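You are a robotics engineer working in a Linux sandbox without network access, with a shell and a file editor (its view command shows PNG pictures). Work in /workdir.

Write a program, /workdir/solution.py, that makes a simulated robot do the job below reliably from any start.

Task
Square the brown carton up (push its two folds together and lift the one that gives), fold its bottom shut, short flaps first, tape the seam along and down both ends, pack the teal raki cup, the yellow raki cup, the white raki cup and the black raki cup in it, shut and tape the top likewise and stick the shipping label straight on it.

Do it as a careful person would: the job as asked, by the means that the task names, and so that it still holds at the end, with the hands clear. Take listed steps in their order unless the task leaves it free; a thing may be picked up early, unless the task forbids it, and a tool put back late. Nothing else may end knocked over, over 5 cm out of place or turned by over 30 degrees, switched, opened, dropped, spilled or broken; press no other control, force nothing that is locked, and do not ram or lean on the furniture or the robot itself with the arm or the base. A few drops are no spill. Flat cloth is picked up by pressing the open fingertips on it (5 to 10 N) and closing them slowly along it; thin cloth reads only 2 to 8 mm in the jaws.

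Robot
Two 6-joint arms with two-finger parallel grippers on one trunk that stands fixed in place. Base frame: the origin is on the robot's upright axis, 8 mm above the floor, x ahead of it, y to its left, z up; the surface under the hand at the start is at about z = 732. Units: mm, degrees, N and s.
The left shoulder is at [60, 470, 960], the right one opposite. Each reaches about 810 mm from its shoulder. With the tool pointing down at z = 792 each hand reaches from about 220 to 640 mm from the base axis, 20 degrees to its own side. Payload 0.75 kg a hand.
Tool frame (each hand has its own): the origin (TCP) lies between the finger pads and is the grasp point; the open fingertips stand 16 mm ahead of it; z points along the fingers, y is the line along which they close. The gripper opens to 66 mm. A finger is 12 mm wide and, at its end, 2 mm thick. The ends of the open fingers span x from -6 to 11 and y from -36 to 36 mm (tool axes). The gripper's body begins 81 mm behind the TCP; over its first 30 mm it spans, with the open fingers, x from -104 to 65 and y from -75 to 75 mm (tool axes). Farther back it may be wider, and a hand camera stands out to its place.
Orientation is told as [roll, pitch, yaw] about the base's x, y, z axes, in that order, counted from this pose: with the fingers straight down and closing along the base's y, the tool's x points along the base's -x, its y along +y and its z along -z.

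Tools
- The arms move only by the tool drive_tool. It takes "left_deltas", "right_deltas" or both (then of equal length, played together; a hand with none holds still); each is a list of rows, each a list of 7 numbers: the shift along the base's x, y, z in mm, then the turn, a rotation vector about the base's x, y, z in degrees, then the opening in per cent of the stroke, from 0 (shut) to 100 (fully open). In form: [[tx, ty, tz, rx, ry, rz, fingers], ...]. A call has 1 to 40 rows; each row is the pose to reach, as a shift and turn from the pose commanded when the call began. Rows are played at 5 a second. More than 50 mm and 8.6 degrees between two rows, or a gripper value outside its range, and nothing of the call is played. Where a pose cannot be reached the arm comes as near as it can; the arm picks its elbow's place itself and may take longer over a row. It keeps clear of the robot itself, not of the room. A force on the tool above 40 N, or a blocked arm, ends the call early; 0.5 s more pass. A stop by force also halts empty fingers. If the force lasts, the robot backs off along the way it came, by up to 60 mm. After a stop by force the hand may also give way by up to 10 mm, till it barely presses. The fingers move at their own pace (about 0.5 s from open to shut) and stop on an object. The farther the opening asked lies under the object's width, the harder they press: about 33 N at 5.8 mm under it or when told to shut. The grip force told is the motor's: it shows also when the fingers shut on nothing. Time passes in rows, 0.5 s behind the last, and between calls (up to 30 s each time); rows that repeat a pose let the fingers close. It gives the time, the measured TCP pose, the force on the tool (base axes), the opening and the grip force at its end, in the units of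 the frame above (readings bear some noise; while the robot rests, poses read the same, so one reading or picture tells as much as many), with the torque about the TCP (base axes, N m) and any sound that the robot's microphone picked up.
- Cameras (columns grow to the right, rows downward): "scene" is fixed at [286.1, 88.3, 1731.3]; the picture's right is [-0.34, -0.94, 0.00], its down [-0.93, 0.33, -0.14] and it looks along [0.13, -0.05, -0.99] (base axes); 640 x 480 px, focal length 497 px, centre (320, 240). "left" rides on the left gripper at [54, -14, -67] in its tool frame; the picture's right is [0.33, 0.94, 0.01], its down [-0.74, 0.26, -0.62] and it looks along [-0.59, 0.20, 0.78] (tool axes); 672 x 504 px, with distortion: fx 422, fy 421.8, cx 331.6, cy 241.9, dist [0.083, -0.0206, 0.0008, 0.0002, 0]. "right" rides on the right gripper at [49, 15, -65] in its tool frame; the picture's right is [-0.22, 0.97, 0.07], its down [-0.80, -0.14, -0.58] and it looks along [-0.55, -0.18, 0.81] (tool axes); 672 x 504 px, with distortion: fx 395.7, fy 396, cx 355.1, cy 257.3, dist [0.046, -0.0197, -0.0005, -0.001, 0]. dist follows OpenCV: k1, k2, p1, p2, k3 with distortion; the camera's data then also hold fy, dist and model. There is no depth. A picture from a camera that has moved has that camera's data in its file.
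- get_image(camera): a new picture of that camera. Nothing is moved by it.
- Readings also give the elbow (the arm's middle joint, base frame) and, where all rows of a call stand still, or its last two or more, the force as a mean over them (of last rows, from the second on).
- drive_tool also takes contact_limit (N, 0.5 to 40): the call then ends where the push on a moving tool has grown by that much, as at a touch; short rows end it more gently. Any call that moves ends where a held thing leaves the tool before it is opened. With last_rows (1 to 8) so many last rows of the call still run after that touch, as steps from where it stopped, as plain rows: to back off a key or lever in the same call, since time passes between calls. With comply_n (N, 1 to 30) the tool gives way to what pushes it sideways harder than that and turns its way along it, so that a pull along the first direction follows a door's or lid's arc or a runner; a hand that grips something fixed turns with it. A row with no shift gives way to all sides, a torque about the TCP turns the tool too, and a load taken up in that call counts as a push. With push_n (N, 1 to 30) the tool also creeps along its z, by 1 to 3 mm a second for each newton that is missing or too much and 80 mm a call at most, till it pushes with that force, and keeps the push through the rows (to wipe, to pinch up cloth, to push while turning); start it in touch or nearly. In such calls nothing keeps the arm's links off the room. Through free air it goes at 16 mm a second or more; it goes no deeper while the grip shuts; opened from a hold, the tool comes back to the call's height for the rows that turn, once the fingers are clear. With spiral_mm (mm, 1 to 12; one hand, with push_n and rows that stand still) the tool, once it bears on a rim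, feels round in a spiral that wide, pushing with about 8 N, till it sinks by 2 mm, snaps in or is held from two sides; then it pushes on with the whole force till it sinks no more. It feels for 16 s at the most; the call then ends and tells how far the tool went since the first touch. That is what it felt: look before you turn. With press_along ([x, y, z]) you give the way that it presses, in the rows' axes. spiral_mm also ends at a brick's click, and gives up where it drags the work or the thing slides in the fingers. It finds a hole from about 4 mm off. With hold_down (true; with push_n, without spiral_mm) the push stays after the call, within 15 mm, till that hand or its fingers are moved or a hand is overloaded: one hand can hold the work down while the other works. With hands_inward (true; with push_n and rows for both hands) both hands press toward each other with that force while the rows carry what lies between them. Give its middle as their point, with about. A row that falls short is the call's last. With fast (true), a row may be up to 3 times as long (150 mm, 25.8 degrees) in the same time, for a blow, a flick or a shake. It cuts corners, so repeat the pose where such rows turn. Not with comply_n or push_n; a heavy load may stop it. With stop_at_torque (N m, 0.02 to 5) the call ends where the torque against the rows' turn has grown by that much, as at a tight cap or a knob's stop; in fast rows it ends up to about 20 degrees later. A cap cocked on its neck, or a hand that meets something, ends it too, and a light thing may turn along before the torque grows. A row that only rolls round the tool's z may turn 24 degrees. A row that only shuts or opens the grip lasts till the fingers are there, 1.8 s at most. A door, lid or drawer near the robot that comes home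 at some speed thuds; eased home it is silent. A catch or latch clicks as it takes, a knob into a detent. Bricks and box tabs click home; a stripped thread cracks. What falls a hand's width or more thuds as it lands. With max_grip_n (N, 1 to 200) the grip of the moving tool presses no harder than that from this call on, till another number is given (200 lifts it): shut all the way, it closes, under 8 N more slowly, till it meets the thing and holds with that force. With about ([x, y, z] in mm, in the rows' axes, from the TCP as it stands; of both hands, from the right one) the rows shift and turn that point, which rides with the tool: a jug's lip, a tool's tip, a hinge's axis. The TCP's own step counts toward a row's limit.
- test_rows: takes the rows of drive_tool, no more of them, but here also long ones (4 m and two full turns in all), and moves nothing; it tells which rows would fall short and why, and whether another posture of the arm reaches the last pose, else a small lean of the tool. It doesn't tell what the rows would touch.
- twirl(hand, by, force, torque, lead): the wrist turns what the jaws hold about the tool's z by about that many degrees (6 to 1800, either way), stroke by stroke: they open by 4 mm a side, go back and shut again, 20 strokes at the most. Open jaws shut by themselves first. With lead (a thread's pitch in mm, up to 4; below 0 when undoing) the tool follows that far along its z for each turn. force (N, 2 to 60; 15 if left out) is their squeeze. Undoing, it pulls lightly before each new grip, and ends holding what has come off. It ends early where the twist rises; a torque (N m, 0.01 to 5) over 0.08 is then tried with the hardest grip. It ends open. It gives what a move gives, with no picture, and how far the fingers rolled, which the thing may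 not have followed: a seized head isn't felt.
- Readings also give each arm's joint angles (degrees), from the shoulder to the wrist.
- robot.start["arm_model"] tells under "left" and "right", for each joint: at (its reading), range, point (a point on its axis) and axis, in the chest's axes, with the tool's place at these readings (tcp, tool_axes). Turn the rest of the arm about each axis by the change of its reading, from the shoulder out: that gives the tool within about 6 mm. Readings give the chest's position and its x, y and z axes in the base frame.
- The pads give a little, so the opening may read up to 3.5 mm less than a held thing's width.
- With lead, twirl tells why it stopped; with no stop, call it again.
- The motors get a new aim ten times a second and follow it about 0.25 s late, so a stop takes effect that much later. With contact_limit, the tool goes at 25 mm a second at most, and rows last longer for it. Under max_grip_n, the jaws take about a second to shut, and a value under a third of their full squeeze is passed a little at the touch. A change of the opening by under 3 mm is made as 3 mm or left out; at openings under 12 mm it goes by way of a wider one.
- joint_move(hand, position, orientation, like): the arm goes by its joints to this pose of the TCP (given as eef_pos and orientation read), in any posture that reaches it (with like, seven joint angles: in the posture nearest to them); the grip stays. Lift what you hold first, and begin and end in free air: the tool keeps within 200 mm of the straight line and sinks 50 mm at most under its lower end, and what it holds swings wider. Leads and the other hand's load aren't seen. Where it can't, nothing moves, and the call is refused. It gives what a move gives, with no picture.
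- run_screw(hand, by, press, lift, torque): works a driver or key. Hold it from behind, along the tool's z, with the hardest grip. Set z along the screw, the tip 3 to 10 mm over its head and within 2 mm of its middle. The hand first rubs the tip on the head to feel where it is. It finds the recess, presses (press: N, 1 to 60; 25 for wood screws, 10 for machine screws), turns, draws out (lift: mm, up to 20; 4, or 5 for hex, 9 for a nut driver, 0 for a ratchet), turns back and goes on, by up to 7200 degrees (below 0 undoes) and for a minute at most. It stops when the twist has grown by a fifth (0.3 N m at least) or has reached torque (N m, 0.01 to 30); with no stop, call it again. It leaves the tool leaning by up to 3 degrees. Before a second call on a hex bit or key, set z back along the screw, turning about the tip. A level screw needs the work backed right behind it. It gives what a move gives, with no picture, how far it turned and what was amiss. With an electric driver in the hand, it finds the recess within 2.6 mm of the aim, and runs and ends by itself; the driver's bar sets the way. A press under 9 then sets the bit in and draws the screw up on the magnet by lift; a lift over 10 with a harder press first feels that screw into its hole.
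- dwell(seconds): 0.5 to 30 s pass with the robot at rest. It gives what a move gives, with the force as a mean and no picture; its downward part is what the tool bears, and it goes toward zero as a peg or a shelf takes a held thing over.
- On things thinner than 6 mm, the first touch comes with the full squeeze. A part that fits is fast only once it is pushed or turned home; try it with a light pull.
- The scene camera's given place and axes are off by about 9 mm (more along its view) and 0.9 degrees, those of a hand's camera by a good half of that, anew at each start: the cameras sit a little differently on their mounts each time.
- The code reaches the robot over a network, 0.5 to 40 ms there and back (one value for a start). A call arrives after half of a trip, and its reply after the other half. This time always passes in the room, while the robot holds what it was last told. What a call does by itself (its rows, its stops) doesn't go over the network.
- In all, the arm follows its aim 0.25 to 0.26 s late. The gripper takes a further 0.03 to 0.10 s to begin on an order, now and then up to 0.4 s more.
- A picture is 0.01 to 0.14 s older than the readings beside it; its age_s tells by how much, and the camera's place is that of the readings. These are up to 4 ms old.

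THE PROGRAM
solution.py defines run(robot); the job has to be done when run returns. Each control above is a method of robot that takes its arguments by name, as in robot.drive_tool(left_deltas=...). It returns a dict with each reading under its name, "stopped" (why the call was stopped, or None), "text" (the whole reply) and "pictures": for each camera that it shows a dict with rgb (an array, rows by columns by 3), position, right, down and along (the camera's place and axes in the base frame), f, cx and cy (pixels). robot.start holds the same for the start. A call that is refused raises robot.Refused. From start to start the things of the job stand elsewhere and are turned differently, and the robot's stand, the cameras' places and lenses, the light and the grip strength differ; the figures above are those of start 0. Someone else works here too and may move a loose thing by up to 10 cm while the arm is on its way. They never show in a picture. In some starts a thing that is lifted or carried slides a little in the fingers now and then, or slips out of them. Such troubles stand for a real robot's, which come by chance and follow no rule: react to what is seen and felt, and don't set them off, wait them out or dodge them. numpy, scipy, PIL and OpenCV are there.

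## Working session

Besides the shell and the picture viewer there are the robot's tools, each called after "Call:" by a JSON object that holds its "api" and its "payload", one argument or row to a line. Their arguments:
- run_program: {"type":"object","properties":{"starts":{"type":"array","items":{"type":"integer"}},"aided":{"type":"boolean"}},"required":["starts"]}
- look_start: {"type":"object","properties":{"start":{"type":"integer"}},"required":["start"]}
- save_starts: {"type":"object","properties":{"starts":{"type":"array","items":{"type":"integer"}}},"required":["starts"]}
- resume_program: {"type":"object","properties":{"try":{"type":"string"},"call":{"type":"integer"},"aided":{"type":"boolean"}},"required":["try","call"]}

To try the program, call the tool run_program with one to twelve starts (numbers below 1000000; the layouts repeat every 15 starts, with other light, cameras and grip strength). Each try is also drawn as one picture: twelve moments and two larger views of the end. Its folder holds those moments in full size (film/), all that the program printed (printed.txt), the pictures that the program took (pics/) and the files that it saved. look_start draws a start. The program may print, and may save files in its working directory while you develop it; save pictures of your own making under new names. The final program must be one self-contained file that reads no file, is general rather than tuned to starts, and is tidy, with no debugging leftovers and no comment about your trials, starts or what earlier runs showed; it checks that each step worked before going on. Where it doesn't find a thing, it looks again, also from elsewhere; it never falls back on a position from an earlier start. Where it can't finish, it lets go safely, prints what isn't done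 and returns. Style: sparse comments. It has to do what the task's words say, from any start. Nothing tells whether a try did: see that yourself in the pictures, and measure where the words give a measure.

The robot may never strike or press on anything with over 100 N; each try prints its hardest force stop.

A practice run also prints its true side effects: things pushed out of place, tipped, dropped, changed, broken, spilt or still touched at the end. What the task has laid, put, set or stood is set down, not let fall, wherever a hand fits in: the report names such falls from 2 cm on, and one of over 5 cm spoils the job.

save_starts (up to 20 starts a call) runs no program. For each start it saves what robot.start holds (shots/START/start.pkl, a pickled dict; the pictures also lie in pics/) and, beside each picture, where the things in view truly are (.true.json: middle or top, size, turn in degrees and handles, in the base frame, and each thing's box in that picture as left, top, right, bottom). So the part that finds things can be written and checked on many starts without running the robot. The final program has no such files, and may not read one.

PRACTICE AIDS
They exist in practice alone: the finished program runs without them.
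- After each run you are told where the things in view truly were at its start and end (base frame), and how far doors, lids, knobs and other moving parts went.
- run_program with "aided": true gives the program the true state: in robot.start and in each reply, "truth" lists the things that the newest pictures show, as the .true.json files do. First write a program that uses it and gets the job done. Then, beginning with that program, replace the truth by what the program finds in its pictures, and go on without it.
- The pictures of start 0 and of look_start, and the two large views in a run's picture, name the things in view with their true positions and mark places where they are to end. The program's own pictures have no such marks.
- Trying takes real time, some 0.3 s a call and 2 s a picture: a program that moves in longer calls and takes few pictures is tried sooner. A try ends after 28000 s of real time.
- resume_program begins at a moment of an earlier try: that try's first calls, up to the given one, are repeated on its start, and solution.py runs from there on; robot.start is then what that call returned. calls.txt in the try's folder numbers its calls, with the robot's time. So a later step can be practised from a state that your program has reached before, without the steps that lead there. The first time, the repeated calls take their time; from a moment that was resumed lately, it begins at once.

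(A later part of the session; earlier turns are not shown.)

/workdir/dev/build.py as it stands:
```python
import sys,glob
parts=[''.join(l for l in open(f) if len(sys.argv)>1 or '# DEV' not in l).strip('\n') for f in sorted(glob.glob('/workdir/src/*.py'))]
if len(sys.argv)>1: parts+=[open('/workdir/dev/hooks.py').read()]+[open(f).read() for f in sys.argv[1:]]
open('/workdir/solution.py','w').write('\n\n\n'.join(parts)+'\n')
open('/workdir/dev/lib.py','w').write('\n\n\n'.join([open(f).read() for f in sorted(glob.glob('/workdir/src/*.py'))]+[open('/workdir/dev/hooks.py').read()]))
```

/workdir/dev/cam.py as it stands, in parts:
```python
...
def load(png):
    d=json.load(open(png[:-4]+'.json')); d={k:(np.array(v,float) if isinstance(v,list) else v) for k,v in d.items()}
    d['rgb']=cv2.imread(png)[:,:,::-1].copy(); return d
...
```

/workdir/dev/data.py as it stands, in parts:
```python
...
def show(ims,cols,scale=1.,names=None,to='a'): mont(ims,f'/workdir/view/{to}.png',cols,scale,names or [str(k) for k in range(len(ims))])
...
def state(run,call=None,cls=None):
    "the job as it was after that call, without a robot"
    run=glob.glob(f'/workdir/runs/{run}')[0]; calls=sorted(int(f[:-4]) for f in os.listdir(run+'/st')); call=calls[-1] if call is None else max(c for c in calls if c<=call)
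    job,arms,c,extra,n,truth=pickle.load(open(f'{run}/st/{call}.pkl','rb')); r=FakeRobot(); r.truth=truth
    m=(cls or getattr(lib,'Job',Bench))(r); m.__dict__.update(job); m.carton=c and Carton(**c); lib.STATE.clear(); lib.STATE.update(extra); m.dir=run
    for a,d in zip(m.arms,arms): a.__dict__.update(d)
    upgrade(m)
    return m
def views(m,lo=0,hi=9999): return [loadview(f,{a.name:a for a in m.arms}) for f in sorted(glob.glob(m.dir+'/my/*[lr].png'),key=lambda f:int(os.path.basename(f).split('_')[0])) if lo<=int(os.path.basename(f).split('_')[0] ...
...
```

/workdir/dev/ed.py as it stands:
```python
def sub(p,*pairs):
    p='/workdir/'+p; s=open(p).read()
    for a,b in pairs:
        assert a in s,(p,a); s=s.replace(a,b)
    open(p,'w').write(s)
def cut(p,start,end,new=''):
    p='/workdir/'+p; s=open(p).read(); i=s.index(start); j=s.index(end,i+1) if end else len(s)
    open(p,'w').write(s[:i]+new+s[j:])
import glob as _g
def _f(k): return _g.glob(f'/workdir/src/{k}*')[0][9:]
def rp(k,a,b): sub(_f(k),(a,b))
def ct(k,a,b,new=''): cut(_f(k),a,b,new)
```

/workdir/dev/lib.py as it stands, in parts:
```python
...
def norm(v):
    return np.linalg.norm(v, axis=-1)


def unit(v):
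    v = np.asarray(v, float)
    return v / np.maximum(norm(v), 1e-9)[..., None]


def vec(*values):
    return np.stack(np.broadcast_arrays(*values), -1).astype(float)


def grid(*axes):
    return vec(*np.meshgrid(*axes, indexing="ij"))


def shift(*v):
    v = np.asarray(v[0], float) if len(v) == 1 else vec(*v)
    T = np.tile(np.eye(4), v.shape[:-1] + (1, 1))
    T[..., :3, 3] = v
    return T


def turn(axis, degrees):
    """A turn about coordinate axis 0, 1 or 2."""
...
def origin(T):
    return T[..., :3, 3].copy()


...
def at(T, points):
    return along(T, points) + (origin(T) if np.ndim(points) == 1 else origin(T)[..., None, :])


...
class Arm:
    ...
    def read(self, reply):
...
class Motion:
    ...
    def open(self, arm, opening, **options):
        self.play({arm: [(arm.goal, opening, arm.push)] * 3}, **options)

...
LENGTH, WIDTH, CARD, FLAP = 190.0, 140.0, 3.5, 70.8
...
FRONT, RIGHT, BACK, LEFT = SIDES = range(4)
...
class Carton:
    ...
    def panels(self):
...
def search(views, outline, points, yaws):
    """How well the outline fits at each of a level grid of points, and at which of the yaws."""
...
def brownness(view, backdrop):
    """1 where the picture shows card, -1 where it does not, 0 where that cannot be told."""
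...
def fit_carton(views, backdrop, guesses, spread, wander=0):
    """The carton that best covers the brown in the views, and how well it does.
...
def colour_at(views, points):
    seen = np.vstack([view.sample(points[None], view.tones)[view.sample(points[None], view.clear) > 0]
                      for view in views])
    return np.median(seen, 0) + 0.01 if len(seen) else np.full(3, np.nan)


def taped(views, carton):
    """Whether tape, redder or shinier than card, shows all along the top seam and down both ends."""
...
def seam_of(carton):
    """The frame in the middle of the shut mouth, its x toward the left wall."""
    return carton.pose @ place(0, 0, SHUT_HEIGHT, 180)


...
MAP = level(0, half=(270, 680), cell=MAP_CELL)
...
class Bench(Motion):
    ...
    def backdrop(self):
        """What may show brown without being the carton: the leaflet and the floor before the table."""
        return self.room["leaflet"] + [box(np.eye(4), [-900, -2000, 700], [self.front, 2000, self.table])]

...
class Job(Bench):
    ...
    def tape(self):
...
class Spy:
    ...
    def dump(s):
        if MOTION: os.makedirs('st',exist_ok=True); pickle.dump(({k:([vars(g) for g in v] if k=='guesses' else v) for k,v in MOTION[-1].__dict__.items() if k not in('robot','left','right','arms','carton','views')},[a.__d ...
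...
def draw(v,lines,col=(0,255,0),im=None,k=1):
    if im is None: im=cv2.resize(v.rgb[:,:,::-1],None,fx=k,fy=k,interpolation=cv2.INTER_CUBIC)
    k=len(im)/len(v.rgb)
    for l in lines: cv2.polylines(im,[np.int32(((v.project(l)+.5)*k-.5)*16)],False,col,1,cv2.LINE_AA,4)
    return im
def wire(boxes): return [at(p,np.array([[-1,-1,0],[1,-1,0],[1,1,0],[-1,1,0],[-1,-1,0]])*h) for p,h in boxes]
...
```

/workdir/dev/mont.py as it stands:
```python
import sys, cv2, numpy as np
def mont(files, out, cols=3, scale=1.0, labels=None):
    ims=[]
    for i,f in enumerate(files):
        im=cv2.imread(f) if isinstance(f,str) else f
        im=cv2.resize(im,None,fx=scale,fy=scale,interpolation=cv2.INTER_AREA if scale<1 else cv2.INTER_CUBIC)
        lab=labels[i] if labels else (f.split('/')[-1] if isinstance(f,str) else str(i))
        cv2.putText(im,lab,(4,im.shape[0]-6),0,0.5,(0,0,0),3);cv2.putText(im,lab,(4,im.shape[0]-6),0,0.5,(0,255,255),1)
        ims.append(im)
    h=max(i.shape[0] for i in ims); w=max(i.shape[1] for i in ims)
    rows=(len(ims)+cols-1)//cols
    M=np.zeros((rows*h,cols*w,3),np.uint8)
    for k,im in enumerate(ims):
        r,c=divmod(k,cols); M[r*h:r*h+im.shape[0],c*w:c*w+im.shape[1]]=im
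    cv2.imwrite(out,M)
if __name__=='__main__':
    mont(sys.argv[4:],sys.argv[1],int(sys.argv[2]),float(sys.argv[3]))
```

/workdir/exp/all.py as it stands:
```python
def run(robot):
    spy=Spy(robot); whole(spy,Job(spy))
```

```bash
cd /workdir && grep -E ' red |carton |RETRY|close in' runs/118_start119/out.txt | cut -c1-200 | head -40; ./p <<'E'
m=state('118_start119',577); V=views(m,560,578)
print([(v.name) for v in V], m.left.white, m.right.white)
m.carton,fit=fit_carton(V[-4:],m.backdrop(),m.guesses,(15,15,0,6,5)); print(fit)
ims=[draw(v,wire(m.carton.panels())) for v in V[-4:]]
show(ims,2,1.)
E
```

```text
#209 carton [414  39 746][  90    0 -117] 2 [0. 0. 0. 0.] 0.98 off[ 0.1  0.2 -0.1  0.  -0.1 -0.2] true 2 [-0.   0.   0.   0.4]
#215 close in 0.98
#264 carton [437  83 814][  90    0 -115] 91 [0. 0. 0. 0.] 0.93 off[ 0.2 -0.1 -0.2  0.   0.1  0.2] true 91 [0.  0.  0.  0.4]
#270 close in 0.89
#290 carton [388  73 856][   0    0 -101] 88 [0. 0. 0. 0.] 0.89 off[ 2.6 -0.7 -0.1  0.   0.   0.1] true 88 [ 0.6  0.  -5.8  0.4]
#297 close in 0.92
#319 carton [389  71 856][   0    0 -100] 87 [ 0. 56.  0. 56.] 0.94 off[ 2.7 -0.1 -0.1  0.   0.   0.3] true 87 [ 0.6 55.9 -5.8 56.5]
#326 close in 0.93
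#375 carton [398  84 856][   0    0 -134] 90 [48. 87. 48. 87.] 0.8 off[ 1.4 -0.5  0.  -0.  -0.   0. ] true 90 [49.1 86.6 48.7 86.7]
#389 carton [398  85 856][   0    0 -134] 90 [48. 87. 48. 87.] 0.82 off[ 1.6 -0.2  0.  -0.  -0.   0.2] true 90 [49.1 86.6 48.7 86.7]
#389 RETRY the carton does not look as it should ['shut1974', 'fold_long_flaps2071', 'see_carton1428']
#408 carton [398  85 856][   0    0 -134] 90 [48. 87. 48. 87.] 0.89 off[ 1.4 -0.2  0.   0.  -0.   0.2] true 90 [49.1 86.6 48.7 86.7]
#434 carton [398  85 856][   0    0 -134] 90 [48. 87. 48. 87.] 0.96 off[ 2.  -0.3  0.2  0.1 -0.2 -0. ] true 90 [49.1 86.6 48.7 86.7]
#484 carton [397  86 856][   0    0 -134] 90 [90. 90. 90. 90.] 0.92 off[ 1.9 -0.1  0.2 -0.2 -0.2  0.3] true 90 [90.3 90.  90.4 90. ]
#484 red [131, 128, 129, 100]
#484 RETRY the tape does not lie all along the seam ['tape2121']
#502 carton [397  86 856][   0    0 -134] 90 [90. 90. 90. 90.] 0.93 off[ 1.8  0.2  0.3 -0.2 -0.2  0.2] true 90 [90.3 90.  90.4 90. ]
#528 carton [398  86 856][   0    0 -135] 90 [90. 90. 90. 90.] 0.97 off[ 2.4 -0.4  0.3 -0.1 -0.2 -0. ] true 90 [90.3 90.  90.4 90. ]
#578 carton [398  89 856][   0    0 -134] 90 [90. 90. 90. 90.] 0.92 off[ 1.3 -0.2  0.2 -0.2 -0.2  0.4] true 90 [90.2 90.  90.3 90. ]
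#578 red [128, 128, 128, 87]
#578 RETRY the tape does not lie all along the seam ['tape2121']
#596 carton [398  89 856][   0    0 -135] 90 [90. 90. 90. 90.] 0.94 off[ 1.1 -0.1  0.3 -0.2 -0.2  0.1] true 90 [90.2 90.  90.3 90. ]
#604 RETRY stopped in row 16 (left hand): the held thing left the tool; the commanded pose is now the measured one ['tape2114', 'present_gun2085', 'take_gun1752', 'move441', 'play427']
#623 carton [397  89 856][   0    0 -134] 90 [90. 90. 90. 90.] 0.87 off[ 0.9 -0.   0.2 -0.2 -0.2  0.4] true 90 [90.2 90.  90.3 90. ]
#657 carton [399  88 856][   0    0 -135] 90 [90. 90. 90. 90.] 0.96 off[ 2.3 -0.7  0.3 -0.1 -0.2 -0.2] true 90 [90.2 90.  90.3 90. ]
#706 carton [400  93 856][   0    0 -134] 90 [90. 90. 90. 90.] 0.93 off[ 1.  -0.1  0.4 -0.2 -0.2  0.5] true 90 [90.2 90.  90.4 90. ]
#706 red [129, 129, 128, 89]
#706 RETRY the tape does not lie all along the seam ['tape2121']
#723 carton [400  93 856][   0    0 -134] 90 [90. 90. 90. 90.] 0.93 off[ 0.9 -0.3  0.4 -0.2 -0.2  0.3] true 90 [90.2 90.  90.4 90. ]
#751 carton [401  92 856][   0    0 -135] 90 [90. 90. 90. 90.] 0.96 off[ 2.2 -0.8  0.4 -0.2 -0.3 -0.1] true 90 [90.2 90.  90.4 90. ]
#802 carton [403  97 856][   0    0 -135] 90 [90. 90. 90. 90.] 0.91 off[ 2.   0.   0.4 -0.2 -0.2 -0.1] true 90 [90.2 90.  90.3 90. ]
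#802 red [130, 129, 128, 88]
#802 RETRY the tape does not lie all along the seam ['tape2121']
#820 carton [402  97 856][   0    0 -135] 90 [90. 90. 90. 90.] 0.95 off[ 1.2  0.1  0.4 -0.2 -0.2  0.3] true 90 [90.2 90.  90.3 90. ]
#847 carton [403  96 856][   0    0 -136] 90 [90. 90. 90. 90.] 0.96 off[ 2.  -0.8  0.4 -0.2 -0.2 -0.1] true 90 [90.2 90.  90.3 90. ]
#896 carton [405 100 856][   0    0 -136] 90 [90. 90. 90. 90.] 0.93 off[ 1.5  0.   0.4 -0.3 -0.2  0.2] true 90 [90.2 90.  90.3 90. ]
#896 red [129, 128, 129, 91]
#896 RETRY the tape does not lie all along the seam ['tape2121']
['566_l', '570_l', '574_r', '578_r'] [255. 255. 255.] [206. 191. 160.]
0.9224551752255998
```

View /workdir/view/a.png

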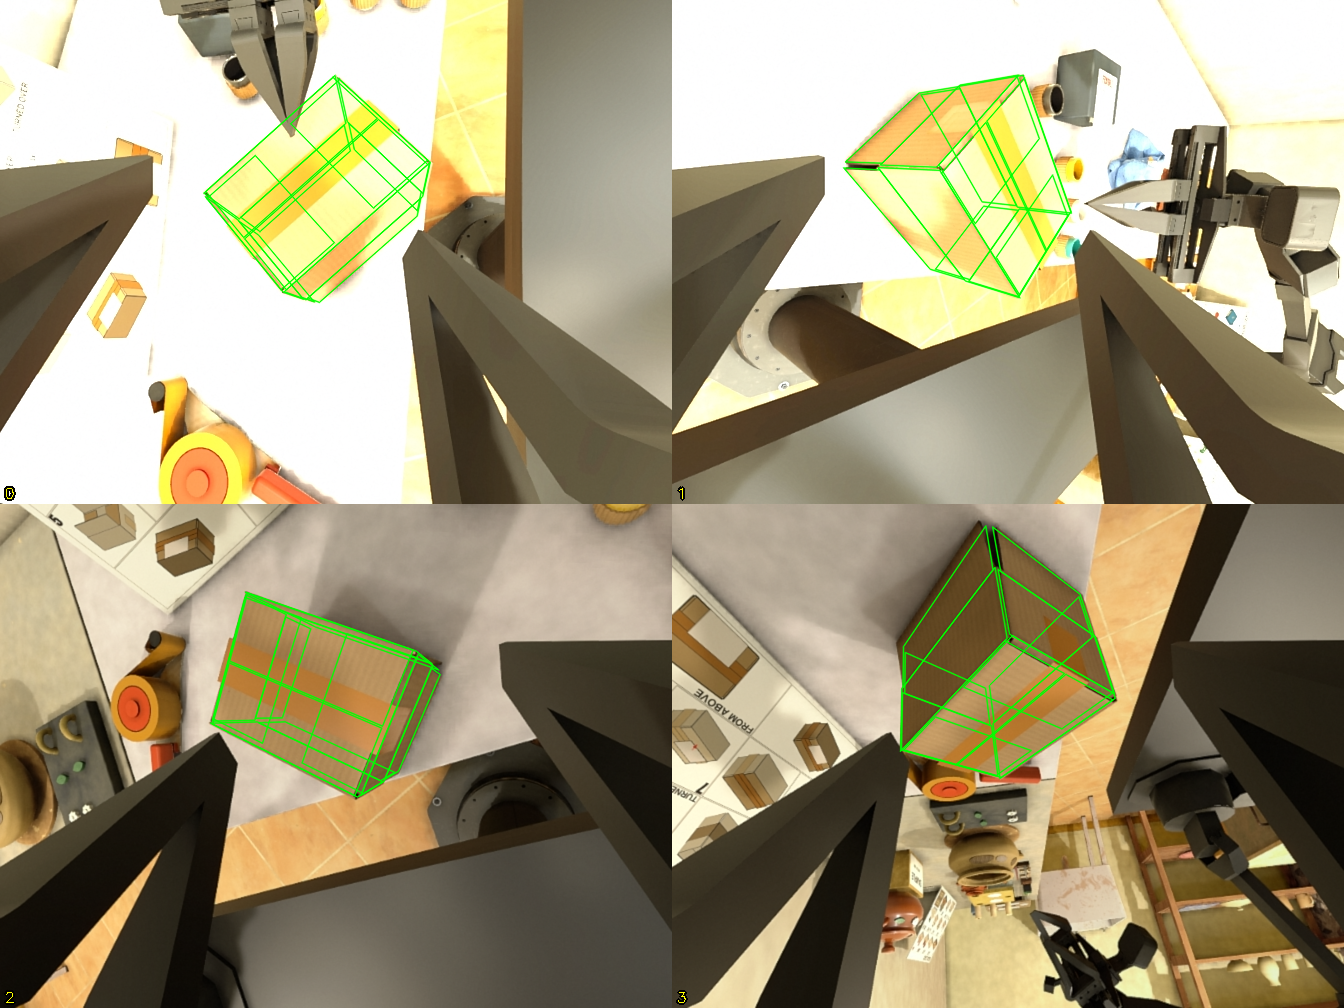

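```bash
cd /workdir && ./p <<'E'
seen={}
for run in sorted(glob.glob('/workdir/runs/*_start*')):
    s=int(run.split('start')[1].split('_')[0]) if run.split('start')[1].split('_')[0].isdigit() else None
    if s is None or s in seen: continue
    out=[]
    for cam in('left','right'):
        F=sorted(glob.glob(run+f'/pics/*_{cam}.png'))[1:8]
        if len(F)<5: break
        c=np.vstack([cv2.imread(f)[::8,::8,::-1].reshape(-1,3) for f in F])
        out.append((np.median(c[c.min(1)>=np.percentile(c.min(1),55)],0),(c.min(1)>250).mean()))
    if len(out)==2: seen[s]=out
print(len(seen))
L=sorted((o[0].mean(),s,k,o[0],round(o[1],2)) for s,v in seen.items() for k,o in enumerate(v))
print(np.percentile([l[0] for l in L],[0,5,10,25,50,75,90,95,100]))
for l in L[:6]+L[-12:]: print(l[1:])
E
ls shots | wc -l; du -sh runs shots; df -h /workdir | tail -1
```

```text
89
[127.  146.3 155.6 164.3 179.8 195.2 213.7 227.1 255. ]
(53, 1, array([146., 136.,  99.]), np.float64(0.0))
(3, 1, array([147., 137., 117.]), np.float64(0.0))
(36, 1, array([159., 138., 114.]), np.float64(0.0))
(105, 1, array([171., 136., 110.]), np.float64(0.0))
(14, 1, array([164., 145., 109.]), np.float64(0.0))
(105, 0, array([160., 150., 120.]), np.float64(0.0))
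(106, 0, array([253., 234., 190.]), np.float64(0.02))
(72, 0, array([250., 236., 194.]), np.float64(0.0))
(59, 1, array([253., 227., 201.]), np.float64(0.01))
(118, 0, array([249., 242., 191.]), np.float64(0.0))
(121, 0, array([254., 235., 196.]), np.float64(0.01))
(83, 0, array([254., 241., 191.]), np.float64(0.03))
(10, 0, array([253., 242., 196.]), np.float64(0.01))
(50, 0, array([254., 252., 191.]), np.float64(0.0))
(117, 1, array([246., 249., 211.]), np.float64(0.04))
(85, 1, array([254., 254., 207.]), np.float64(0.02))
(64, 0, array([254., 253., 214.]), np.float64(0.05))
(119, 0, array([255., 255., 255.]), np.float64(0.44))
20
15G	runs
84M	shots
/dev/vda        252G   18G   64G  23% /
```

```bash
cd /workdir && ./p <<'E'
for f in('taped','taped2'):
    D=pickle.load(open(f'/workdir/dev/ck/{f}.pkl','rb'))
    print(f,type(D),len(D))
    d=D[0] if isinstance(D,(list,tuple)) else list(D.items())[0]
    print([ (type(x), getattr(x,'shape',None), (x if isinstance(x,(str,int,bool,float)) else '')) for x in d][:10])
E
```

```text
taped <class 'list'> 24
[(<class 'str'>, None, '49'), (<class 'int'>, None, 611), (<class 'list'>, None, ''), (<class 'dict'>, None, '')]
taped2 <class 'list'> 40
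[(<class 'str'>, None, '49'), (<class 'int'>, None, 611), (<class 'list'>, None, ''), (<class 'dict'>, None, '')]
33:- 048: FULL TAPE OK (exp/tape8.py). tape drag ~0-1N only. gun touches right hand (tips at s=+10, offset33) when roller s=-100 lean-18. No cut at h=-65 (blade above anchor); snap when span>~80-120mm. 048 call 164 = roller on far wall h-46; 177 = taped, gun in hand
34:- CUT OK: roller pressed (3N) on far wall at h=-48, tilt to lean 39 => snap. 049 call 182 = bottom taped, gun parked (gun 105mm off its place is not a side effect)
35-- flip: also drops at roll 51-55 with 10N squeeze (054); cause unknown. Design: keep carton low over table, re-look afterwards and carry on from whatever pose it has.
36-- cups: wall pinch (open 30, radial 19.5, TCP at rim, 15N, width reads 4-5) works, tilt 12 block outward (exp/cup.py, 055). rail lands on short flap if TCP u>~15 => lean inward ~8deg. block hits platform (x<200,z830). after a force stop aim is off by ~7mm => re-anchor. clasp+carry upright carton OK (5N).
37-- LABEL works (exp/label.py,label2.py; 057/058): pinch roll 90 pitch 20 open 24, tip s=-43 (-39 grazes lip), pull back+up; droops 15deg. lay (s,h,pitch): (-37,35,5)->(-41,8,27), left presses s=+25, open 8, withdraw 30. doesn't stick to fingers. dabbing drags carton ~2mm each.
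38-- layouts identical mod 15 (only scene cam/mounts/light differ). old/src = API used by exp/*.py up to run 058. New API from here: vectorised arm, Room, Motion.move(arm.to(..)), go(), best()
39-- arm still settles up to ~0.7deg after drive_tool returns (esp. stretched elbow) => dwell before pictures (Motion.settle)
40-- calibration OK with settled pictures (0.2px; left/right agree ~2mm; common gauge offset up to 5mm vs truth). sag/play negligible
--
60:- 090: WHOLE JOB done on start 1 (resumed in pieces). roller crossing wall mid-height (h=-47) switches to other seam's strip (snap) -> keep true h>-44. 088_start1 #536 top spanned; 090 #581 top shut; #668 top taped
61-- ./p <<'E' ... E runs python with dev/data loaded
62-- ALWAYS: python dev/sim.py 'range(15)' [mishap prob] (offline whole job) before a batch
63-- 094: silhouettes from above cannot tell short flaps 56 vs 100. flap askew 35deg in jaws reads 10-15. flat carton corner under the platform stalls squaring at 13deg
64-- dev/ed.py: rp('80',old,new), ct('80',start,end,new)
65-- 095: 3 of 4 whole jobs OK aided (with retries), 13 min real per try. gun at pitch 66/75 does not droop -> tape way out of reach; needs pitch 45..60
66-- 096: label in-hand check (find_pinch) + see_label added; gun re-parked until hold 49 works; side press moved to y=-48 (fell off the edge at -60)
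--
--
91:- 112 crash = one oom_kill (10 procs, 4GB, 1GB peak each); peaks cut to ~380MB (search, find_grip, shape_gap). 118 re-taped bottom
92-- 117: 9/10 verified (plain_tapes('117_*') shows tape of tidy runs). run 118 = dev aided 118,110,112,114,116,117,119-124
93-- 118: 9/12 (118, 119 stopped at bottom tape; 120 at yellow cup); 110 force stop 44N
94:- 118 findings: (A) start118: gun carried on long detour, dropped upside down at (521,-183) #348; (B) start119: taped() false negative on far wall, carton fit 0.8; (C) start120 #509: cup moved next to carton, no room -> plan: slide carton ASIDE, park cup; (D) 110: 44N stop in crack's table feel
```

```bash
cd /workdir && cat > dev/ttape.py <<'E'
from data import *
rows=[]
for run in sorted(glob.glob('/workdir/runs/11[3-8]_*')+glob.glob('/workdir/runs/10[356]_*')):
    if not os.path.exists(run+'/out.txt'): continue
    L=[l for l in open(run+'/out.txt') if ' red ' in l or ' carton [' in l]
    for k,l in enumerate(L):
        if ' red ' not in l: continue
        for c,kind in ((int(l.split()[0][1:]),'after'),)+(((int(L[k-2].split()[0][1:]),'before'),) if k>=2 and '[48.' in L[k-2].split('off')[0] else ()):
            try:
                m=state(os.path.basename(run),c-1); V=views(m,c-20,c)
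                V=V[-4:] if kind=='after' else V[-2:]
                carton=state(os.path.basename(run),c).carton
                seam=seam_of(carton)
                faces=[(seam@shift((LENGTH/2+CARD)*end,0,0)@turn(1,90*end),end*vec(10,20,30)) for end in(-1,1)]
                out=[]
                for f,(face,places) in enumerate(faces+[(seam,range(-85,86,17))]):
                    view=max(V,key=lambda view:unit(origin(view.pose)-origin(face))@face[:3,2])
                    for s in places:
                        out.append(np.r_[f,unit(origin(view.pose)-origin(face))@face[:3,2],np.concatenate([colour_at([view],at(face,grid(s+np.r_[-3:4],y,[0]).reshape(-1,3)))*view.arm.white for y in(np.r_[-14:15],np.r_[-50:-34,34:50],np.r_[-64:-52,52:64])])])
                rows.append((os.path.basename(run),c,kind,np.array(out)))
            except Exception as e: print(run,c,repr(e))
pickle.dump(rows,open('/workdir/dev/ck/tapecol.pkl','wb')); print(len(rows))
E
cd dev && time python ttape.py 2>&1 | tail -5
```

```text
156
real	0m15.833s
user	0m14.313s
sys	0m0.638s
```

```bash
cd /workdir && ./p <<'E'
R=pickle.load(open('/workdir/dev/ck/tapecol.pkl','rb'))
import warnings; warnings.simplefilter('ignore')
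for kind in('after','before'):
  print(kind)
  for run,c,k,D in R:
    if k!=kind: continue
    q=D[:,2:5]/D[:,5:8]; red=q[:,0]**1.5/q[:,1]
    if kind=='after' and (np.nanmax(D[:,[2,5]])>245 or np.nanmin(red)<1.09):
        print(run,c,'cardR',[int(np.nanmax(D[D[:,0]==f,5])) for f in range(3)],'red',np.round(100*red).astype(int),'\n      b',np.round(100*q[:,2]).astype(int))
  A=np.array([D for run,c,k,D in R if k==kind])
  q=A[...,2:5]/A[...,5:8]; ok=A[...,1]>0.2
  for f,sl in enumerate((slice(0,3),slice(3,6),slice(6,None))):
    if ok[:,sl].any(): print(f,ok[:,sl].sum(),'red',np.nanpercentile(100*(q[:,sl,0]**1.5/q[:,sl,1])[ok[:,sl]],[0,2,10,50,90,98,100]),'b',np.nanpercentile(100*q[:,sl,2][ok[:,sl]],[0,2,10,50,90,98,100]))
E
```

```text
113_start94 734 cardR [68, 93, 174] red [146 141 141 122 119  98 119 119 120 121 122 123 123 121 122 122 121] 
      b [25 22 25 62 67 85 72 70 66 62 57 55 52 53 52 55 55]
114_start94 446 cardR [87, 90, 176] red [140 138 137 122 119 100 124 124 126 128 128 126 126 127 125 125 125] 
      b [11 12 12 80 83 96 13 12 14 19 20 19 23 26 27 29 31]
116_start100 546 cardR [127, 150, 146] red [100  99 101  99  99 109 101  84  93 102 109 108 107 108 109 109 112] 
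      b [102 101 102  96  95  98 102 222 156 133 140 138 138 138 145 144 144]
116_start101 429 cardR [130, 119, 142] red [100 101 103  99  98 102 100  90  98 102 107 107 106 106 110 109 112] 
      b [101 103 101  96  98  95 104 181 161 162 141 139 139 138 145 144 151]
116_start102 403 cardR [144, 136, 164] red [100 100 102 100 100 104 101  84  96  96 108 107 108 108 109 109 110] 
      b [102 104 102 103 100  94 102 288 165 153 144 141 144 143 148 150 152]
116_start103 415 cardR [114, 120, 127] red [100  99 103  99  98 107 101  96  96 101 109 110 111 110 110 111 110] 
      b [ 98  97  94  95  95  94  99 278 184 141 143 139 144 152 155 147 150]
116_start104 451 cardR [151, 127, 183] red [101 100 102 100  99 106 104 104 106 104 104 103 102  88  87  84 102] 
      b [103 104  97  93  93  92 129 131 133 135 133 117 112  85  68  90  96]
116_start109 518 cardR [109, 104, 128] red [100 102 104 100  99 110 102  85  93 105 110 110 109 110 112 112 112] 
      b [102 103  97  98  91  90 105 539 215 182 152 154 158 154 160 162 161]
116_start98 420 cardR [143, 132, 151] red [100 101 102  99  98 106 101  86  98 100 106 108 105 106 108 106 107] 
      b [ 99 100 101  93  90  87 103 247 179 112 139 135 133 137 139 136 137]
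116_start99 457 cardR [119, 108, 122] red [100 100 109  99  98  99  98  98 104 104 105 104 104 106 106 107 106] 
      b [101 101  84  96  96  93 107 234 133 134 134 135 134 143 139 143 143]
118_start110 564 cardR [147, 127, 212] red [100 101 107  99  98 100 103 102 102 102 101 101 104 104  89  87 100] 
      b [101 102  91  94  95  92 115 111 112 109 109 108 125 163  80  85  96]
118_start110 873 cardR [136, 113, 197] red [122 121 121 100 104 120 126 126 126 127 129 121 101 102 102 102 103] 
      b [ 75  79  85  95  92  97  18  17  16  16  18  34 106 113 108 112 116]
118_start112 401 cardR [127, 82, 142] red [100 100 104 100  99 100 101  92 103 114 109 109 110 110 110 109 110] 
      b [101 101  96 100  99  93 103 205 166 260 146 145 147 152 154 151 153]
118_start114 448 cardR [104, 103, 127] red [101 100 111  99  99 106  99  91 103 119 108 107 107 108 109 108 108] 
      b [ 99 103  75  99  97  97 102 716 150 272 160 157 157 162 168 162 165]
118_start116 428 cardR [82, 120, 129] red [ 97  98 102 100  98 100  97  89  99  99 106 106 105 109 109 109 109] 
      b [107 109 104  99  94  93 110 121  94 130 142 139 143 146 144 146 157]
118_start117 404 cardR [92, 132, 156] red [ 99 101 101 100  99 104 101  84  98 100 106 106 105 107 107 107 107] 
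      b [107 106 101  99  99  96 108 175  83 110 139 136 132 138 137 136 139]
118_start119 484 cardR [120, 238, 257] red [131 128 129 100  99  98 100 100 100 100 102 117 119 116 113 108 104] 
      b [ 44  45  46 120 124 124  34  34  34  35  35  35  41  45  48  54  54]
118_start119 578 cardR [127, 257, 257] red [128 128 128  87  87  86 101 101 101 101 106 121 122 119 115 110 106] 
      b [ 43  45  47 124 126 127  34  34  34  35  36  36  42  45  49  54  53]
118_start119 706 cardR [135, 254, 257] red [129 129 128  89  87  87 100 100 100 100 110 122 120 117 113 108 105] 
      b [ 46  47  50 128 130 131  34  34  34  36  36  36  42  46  49  54  54]
118_start119 802 cardR [134, 254, 257] red [130 129 128  88  87  86 100 100 100 100 107 115 113 109 106 102 100] 
      b [ 50  50  51 128 134 133  35  35  35  37  35  36  42  46  49  54  54]
118_start119 896 cardR [129, 248, 257] red [129 128 129  91  89  88 100 100 100 104 117 122 120 116 112 108 105] 
      b [ 51  52  53 133 136 136  34  34  36  37  34  36  42  46  50  55  55]
118_start120 415 cardR [70, 150, 199] red [101  99 100 100 100 101  99 101 101 101 100 100 101  98  88  86 101] 
      b [ 97 105  98 101 100  94 110 113 121 119 115 110 109 110  82 102 106]
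118_start121 390 cardR [139, 162, 169] red [100 101 111  99  99 105 100  90 100 114 108 107 108 109 109 110 112] 
      b [101 101  87  96  95  94 103 173 141 211 140 138 141 142 144 143 144]
118_start121 702 cardR [153, 138, 232] red [127 124 122 124 121 120 133 133 131 134 136 131 129 129 129 131 131] 
      b [ 71  78  88 100 101 104  30  30  27  30  33  32  34  38  43  48  49]
118_start122 431 cardR [140, 115, 179] red [100 100 103 100  99 102 105 105 105 105 104 104 105 102  85  84  99] 
      b [101 101  98 100  97  95 122 118 121 117 114 113 111 126  74  90 100]
118_start123 399 cardR [130, 93, 158] red [ 99 102 105  99  98 100 102 102 103 103 102 102 101  87  86  85 101] 
      b [102 106  91  94  91  89 118 113 116 118 113 109 111  80  81  83  96]
118_start124 434 cardR [127, 139, 160] red [100 101 103  99  99 102 101  91 101 102 105 107 105 107 108 107 108] 
      b [102 102  97  94  92  98 110 237 129 139 145 142 143 145 146 145 152]
0 249 red [ 97.4  99.3  99.8 118.9 130.5 144.3 147.9] b [  9.1  11.5  44.2  90.1 102.8 157.6 189.5]
1 249 red [ 86.1  87.2  98.1 108.5 122.9 124.9 128. ] b [ 54.   63.6  84.   96.4 108.9 130.8 136. ]
2 539 red [ 94.7 100.  111.6 124.8 129.9 134.7 137.4] b [  4.4   7.3  17.2  34.7  62.1 101.1 121. ]
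before
0 216 red [ 94.1  95.   96.1  98.7 101.8 103.8 106.8] b [ 48.2  53.6  64.8  81.9 104.2 118.9 129. ]
2 792 red [  6.1  16.   22.9  79.4  92.  107.2 115.3] b [  2.1   2.9   4.2  30.8  71.6 126.8 193.1]
```

```bash
cd /workdir && python - <<'E'
import sys; sys.path.insert(0,'dev')
from ed import *
rp('50','''            r, g, _ = np.divide(*[colour_at([view], at(face, grid(s + np.r_[-3:4], y, [0]).reshape(-1, 3)))
                                  for y in (np.r_[-14:15], np.r_[-50:-34, 34:50])])
''','''            tape, card = [colour_at([view], at(face, grid(s + np.r_[-3:4], y, [0]).reshape(-1, 3)))
                          for y in (np.r_[-14:15], np.r_[-50:-34, 34:50])]
            r, g, b = tape / card
            dazzled = max(tape[0], card[0]) * view.arm.white[0] > DAZZLING
''')
rp('50','''            if r ** 1.5 < 1.05 * g:
''','''            if r ** 1.5 < 1.05 * g and (not dazzled or 0.7 < b < 1.15):
''')
rp('30','''FINGER = np''','''DAZZLING = 245
FINGER = np''')
E
./p <<'E'
ims=[cv2.imread(f) for f in sorted(glob.glob('/workdir/runs/118_start119/pics/000*.png'))]
m=state('118_start119',374); V=views(m,358,375)[-4:]
ims+=[v.rgb[...,::-1] for v in V[:2]]
ims+=[cv2.cvtColor(np.uint8(127+127*brownness(v,m.backdrop())),cv2.COLOR_GRAY2BGR) for v in V[:2]]
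print(len(ims)); show(ims,4,.55)
E
```

```text
7
```

View /workdir/view/a.png

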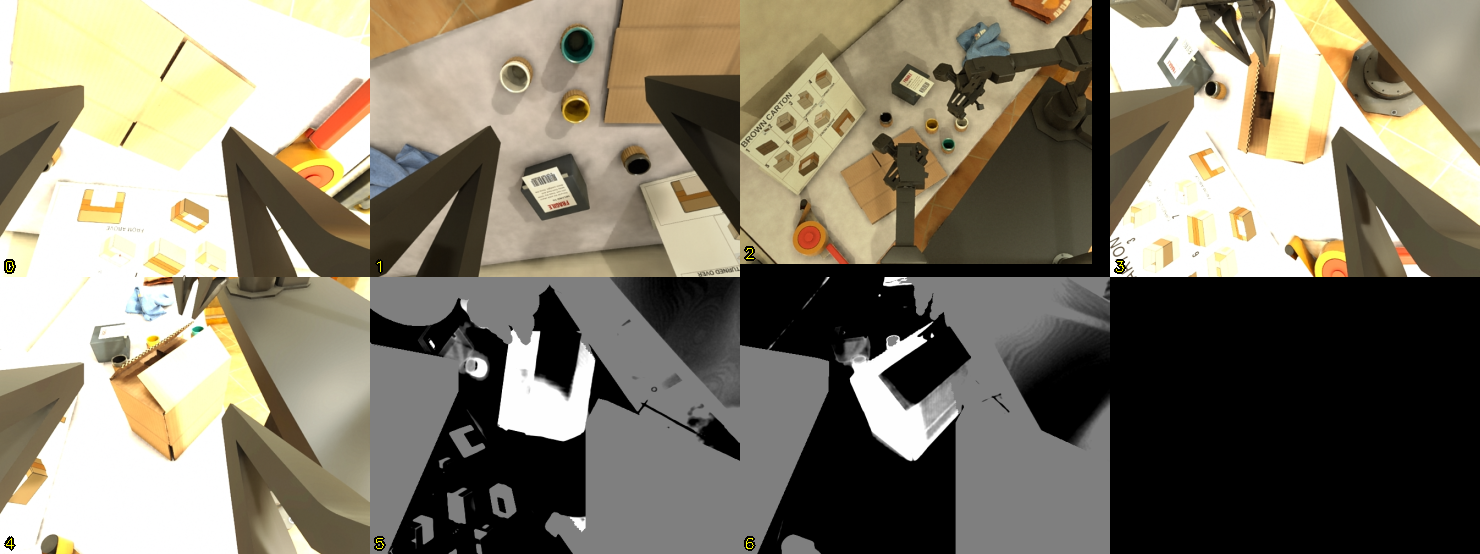

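```bash
cd /workdir && cat dev/tfront.py; python - <<'E'
import sys; sys.path.insert(0,'dev')
from ed import *
rp('50','''    weight = np.clip((r - 1.27 * b) / 0.08, -1, 1)
''','''    bleached = (r * view.arm.white[0] > DAZZLING) & (b < 0.95)
    weight = np.clip((r - 1.27 * b) / 0.08, np.float32(bleached) - 1, 1)
''')
E
cat dev/lib.py | head -20; cat p
```

```text
from data import *
import re
runs=['106_start%d'%s for s in range(90,97)]+['116_start%d'%s for s in range(98,105)]+['116_start109']
for r in runs[int(sys.argv[1])::2]:
    out=[]
    lines=open(f'/workdir/runs/{r}/out.txt').read().split('\n')
    for i,l in enumerate(lines):
        w=l.split()
        if len(w)>2 and w[1]=='=====' and w[2]=='label': break
        if len(w)>2 and w[1]=='carton' and 'off[' in l:
            c=int(w[0][1:]); m=state(r,c-1); n=2 if m.left.held else 4; V=views(m,c-30,c)[-n:]
            off=np.array(re.search(r'off\[([^]]*)\]',l)[1].split(),float); pos=np.array(re.search(r'carton \[([^]]*)\]',l)[1].split(),float); f0=float(l.split(' off')[0].split()[-1])
            m.front=np.percentile(MAP[m.bare.argmax(0), 0, 0][np.abs(MAP[0, :, 1]) < 350], 90) + 5
            k,fit=fit_carton(V,m.backdrop(),m.guesses,(15,15,0,6,5))
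            new=off[:2]+origin(k.pose)[:2]-pos[:2]; ts=float(re.search(r'true (\d+)',l)[1])
            out.append(f"{'*'*(n==2)}{norm(off[:2]):.0f}>{norm(new):.0f}/{100*f0:.0f}>{100*fit:.0f}"+(f"s{k.shear-ts:+.0f}" if abs(k.shear-ts)>2.5 else ''))
    print(r[9:],int(m.front),*out,flush=True)
import itertools
from collections import namedtuple
from contextlib import suppress

import cv2
import numpy as np
from scipy import ndimage
from scipy.optimize import least_squares
from scipy.signal import fftconvolve
from scipy.sparse.csgraph import dijkstra
from scipy.spatial.transform import Rotation

X, Y, Z = np.eye(3)


class Failed(Exception):
    """A step of the job could not be done."""


class FellShort(Failed):
#!/bin/bash
# python from stdin with dev/data loaded
cd /workdir; rm -f view/a.png; (echo "from data import *"; cat) > /tmp/p.py; PYTHONPATH=/workdir/dev:$PYTHONPATH python /tmp/p.py 2>&1 | tail -${1:-60}
```

```bash
cd /workdir && python dev/build.py exp/all.py && cat > dev/trefit.py <<'E'
from data import *
import re
for r in sys.argv[1:]:
    out=[]
    lines=open(f'/workdir/runs/{r}/out.txt').read().split('\n')
    for i,l in enumerate(lines):
        w=l.split()
        if len(w)>2 and w[1]=='=====' and w[2]=='label': break
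        if len(w)>2 and w[1]=='carton' and 'off[' in l:
            c=int(w[0][1:]); m=state(r,c-1); n=2 if m.left.held else 4; V=views(m,c-30,c)[-n:]
            off=np.array(re.search(r'off\[([^]]*)\]',l)[1].split(),float); pos=np.array(re.search(r'carton \[([^]]*)\]',l)[1].split(),float); f0=float(l.split(' off')[0].split()[-1])
            m.front=np.percentile(MAP[m.bare.argmax(0), 0, 0][np.abs(MAP[0, :, 1]) < 350], 90) + 5
            k,fit=fit_carton(V,m.backdrop(),m.guesses,(15,15,0,6,5))
            new=off[:2]+origin(k.pose)[:2]-pos[:2]; ts=float(re.search(r'true (\d+)',l)[1])
            out.append(f"{'*'*(n==2)}{norm(off[:2]):.0f}>{norm(new):.0f}/{100*f0:.0f}>{100*fit:.0f}"+(f"s{k.shear-ts:+.0f}" if abs(k.shear-ts)>2.5 else '')+('T' if k.folds[BACK]>80 and taped(V,k) else ''))
    print(r[9:],int(m.front),*out,flush=True)
E
cd dev; (python trefit.py 118_start119 105_start85 > /tmp/a.txt 2>&1 &  python trefit.py 118_start117 118_start121 103_start83 > /tmp/b.txt 2>&1; wait); cat /tmp/a.txt /tmp/b.txt
```

```text
119 281 0>1/98>99 0>1/93>98 3>2/89>93 3>3/94>94 1>2/80>85 2>1/82>88 1>1/89>92 *2>2/96>96 2>2/92>96T 2>2/93>96T *2>2/97>97T 1>1/92>96T 1>1/94>96T 1>1/87>96T *2>2/96>96T 1>1/93>96T 1>1/93>96T *2>2/96>96T 2>1/91>96T 1>1/95>96T *2>2/96>96T 2>1/93>95T
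85 309 1>1/96>99 1>1/95>98 3>3/92>93 2>3/91>93 1>1/93>96 *7>3/89>94 1>2/93>93s+5T 3>3/94>97 1>4/93>97 1>3/90>92 1>2/91>95 1>1/93>96 *4>4/91>96 0>1/93>96 1>2/93>97 *3>3/91>96 0>1/93>96T
117 265 1>1/99>99 0>0/98>98 2>2/93>93 2>2/93>93 0>1/96>96 *1>1/96>96 1>0/96>96T 2>2/97>97 0>1/94>94 1>1/91>91 1>1/91>91 1>2/92>92 0>0/97>97 *1>2/98>98 1>1/98>98T
121 289 1>1/99>99 1>1/97>97 4>4/90>90 3>3/92>92 2>2/93>96 *4>4/94>94 2>2/95>95T 3>3/97>97 5>5/95>95 2>1/91>91 1>1/93>93 1>2/96>97 *4>4/96>96 1>1/96>96T
83 301 1>1/98>98 2>1/97>99 5>2/95>97 4>4/90>90 3>4/89>90 3>3/92>95 *5>5/92>95 3>3/92>94T 2>3/94>97 8>5/89>95 8>5/86>91 3>3/89>91 3>3/90>92 2>3/94>96 *3>3/95>96 2>2/94>95T
```

```bash
cd /workdir; sed -n '/===== square/,/===== shut/p' runs/118_start110/out.txt | cut -c1-220 | head -40; sed -n 250,260p runs/118_start110/calls.txt | cut -c1-400; ls runs/118_start110 runs/118_start110/my | head -80 | tr '\n' ' '
```

```text
#110 ===== square t 221.2
#110 squaring [326.1  14.2  21.3] -14.841175302192628 (np.float64(0.9705734172779987), array([ 425.,   80., -118.]))
#114 spot white 1 [ 348 -210  741][0 0 0] 0.38 [-1.6  3.5  0.5  0. ]
#116 grasp white cup right 3.6
#127 spot teal 1 [ 295 -160  741][0 0 0] 0.43 [-3.4  0.9  0.5  0. ]
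#129 grasp teal cup right 3.4
#140 spot yellow 1 [ 398 -146  741][0 0 0] 0.42 [-2.5  2.2  0.5  0. ]
#142 grasp yellow cup right 4.8
#153 spot black 1 [568 -72 741][0 0 0] 0.4 [-0.9  4.3  0.5  0. ]
#155 grasp black cup right 6.2
#165 spot gun 1 [312 396 770][  0   0 148] 0.18 [  4.6  -4.7   0.5 179.9]
#172 spot gun 2 [303 403 770][  0   0 -32] 0.5 [-4.7  1.6  0.5 -0. ]
#175 grasp tape gun left 21.8
#176 >> stopped in row 13 (left hand): the held thing left the tool; the commanded pose is now the measured one
#176 RETRY stopped in row 13 (left hand): the held thing left the tool; the commanded pose is now the measured one ['set_up1932', 'square1871', 'make_room1610', 'park_gun1740', 'take_gun1752', 'move441', 'play427']
#194 carton [389  40 747][90  0 21] 2 [0. 0. 0. 0.] 0.99 off[-2.4  0.5 -0.  -0.   0.2  0.4] true 2 [-0.  0.  0.  0.]
#202 spot gun 2 [278 399 770][  0   0 -32] 0.31 [-3.   1.1  0.5 -0.3]
#202 squaring [323.8  14.7  21.3] -14.841175302192758 (np.float64(0.9643195669973377), array([ 425.,   80., -118.]))
#206 spot gun 1 [294 389 770][  0   0 148] 0.21 [  12.4   -9.     0.5 -179.9]
#213 spot gun 2 [277 400 770][  0   0 -32] 0.5 [-4.3  1.9  0.5  0.2]
#216 grasp tape gun left 21.8
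#224 laid 0 [-1.5 -1.2  1.2]
#226 drag [323.8  14.7  21.3] [ 425.   80. -118.] [  0.  80.   9. 140.   0.   9.] 31 31
#232 dragged wall   ?   2 178 bot LRFB   ?   0   0   0 top   0   0  -0   0 [417  81 738][   0    0 -112] L e[2 2 2] F[-4  5  7] w0 R e[-1  5  2] F[-2  2  9] w0
#247 carton [389  14 747][  90    0 -112] 2 [0. 0. 0. 0.] 0.99 off[-1.7 -0.5  0.   0.2  0.1  0.3] true 2 [0. 0. 0. 0.]
#253 close in 0.99
#256 >> stopped in row 3 (right hand): the force on the tool passed its limit at 44 N (the readings are from after the stop); the commanded pose is now the measured one
#256 RETRY stopped in row 3 (right hand): the force on the tool passed its limit at 44 N (the readings are from after the stop); the commanded pose is now the measured one ['set_up1932', 'square1876', '<genexpr>1876', '<
#280 carton [389  15 747][  90    0 -112] 2 [0. 0. 0. 0.] 0.99 off[-1.9  0.2  0.   0.2  0.1  0.5] true 2 [0. 0. 0. 0.]
#280 squaring [ 415.2   80.1 -111.8] 6.898404564647981 (np.float64(6.898404564647981), array([ 415.2,   80.1, -111.8]))
#286 close in 0.99
#300 crack [  7.2  -0.8  11.  330.    7.1] 24.4
#301 squeezed 32 wall   ?  31 149 bot LRFB   0   0   ?   0 top   0   0   0   0 [410  69 739][   0    0 -112] L e[-4 -4  1] F[ 6  9 -2] w0 R e[-4 -3 -1] F[-3 -8  4] w66
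#302 squeezed 42 wall   ?  42 138 bot LRFB   0   0   ?   0 top   0   0   0   0 [410  70 739][   0    0 -112] L e[-4 -3  1] F[ 4  6 -1] w0 R e[-2 -2  0] F[-4 -5  5] w66
#303 squeezed 56 wall   ?  58 122 bot LRFB   0   0   ?   0 top   0   0   0   0 [411  70 739][   0    0 -112] L e[-3 -3  1] F[ 4  5 -1] w0 R e[-1  1  4] F[-1 -4  2] w66
#304 squeezed 72 wall   ?  75 105 bot LRFB   0   0   ?   0 top   0   0   0   0 [410  70 739][   0    0 -111] L e[-3 -2  1] F[ 2  4 -2] w0 R e[0 2 3] F[-2 -6  4] w66
#334 carton [410  60 815][  90    0 -109] 90 [0. 0. 0. 0.] 0.98 off[-2.2  0.1 -0.   0.1  0.1  0.4] true 90 [0. 0. 0. 0.]
#340 close in 0.97
#342 grasp carton's flap left 15.1
#345 down wall  88  88  92 bot LRFB   0   0   0  -3 top   ?   0   ?   0 [321  87 855][-88   0 -99] L e[3 0 7] F[ 3 -2  2] w2
250 524.1 s dwell
251 524.2 s get_image
252 525.2 s dwell
253 525.2 s get_image
254 527.4 s drive_tool
255 529.8 s drive_tool
256 531.0 s drive_tool
257 531.0 s get_image
258 531.8 s drive_tool
259 534.1 s drive_tool
260 534.9 s drive_tool
runs/118_start110: calls.txt film film.png my out.txt pics printed.txt solution.py st  runs/118_start110/my: 008_l.json 008_l.png 011_l.json 011_l.png 014_l.json 014_l.png 018_l.json 018_l.png 022_r.json 022_r.png 026_r.json 026_r.png 029_r.json 029_r.png 032_r.json 032_r.png 036_r.json 036_r.png 041_l.json 041_l.png 044_l.json 044_l.png 049_l.json 049_l.png 053_l.json 053_l.png 057_l.json 057_l.png 062_l.json 062_l.png 065_l.json 065_l.png 069_l.json 069_l.png 073_l.json 073_l.png 078_r.json 078_r.png 081_r.json 081_r.png 085_r.json 085_r.png 089_r.json 089_r.png 092_r.json 092_r.png 096_r.json 096_r.png 1000_l.json 1000_l.png 1004_l.json 1004_l.png 1008_r.json 1008_r.png 100_r.json 100_r.png 1012_r.json 1012_r.png 1014_r.json 1014_r.png 1033_l.json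 1033_l.png 1037_l.json 1037_l.png 1040_r.json 1040_r.png 1044_r.json 1044_r.png 
```

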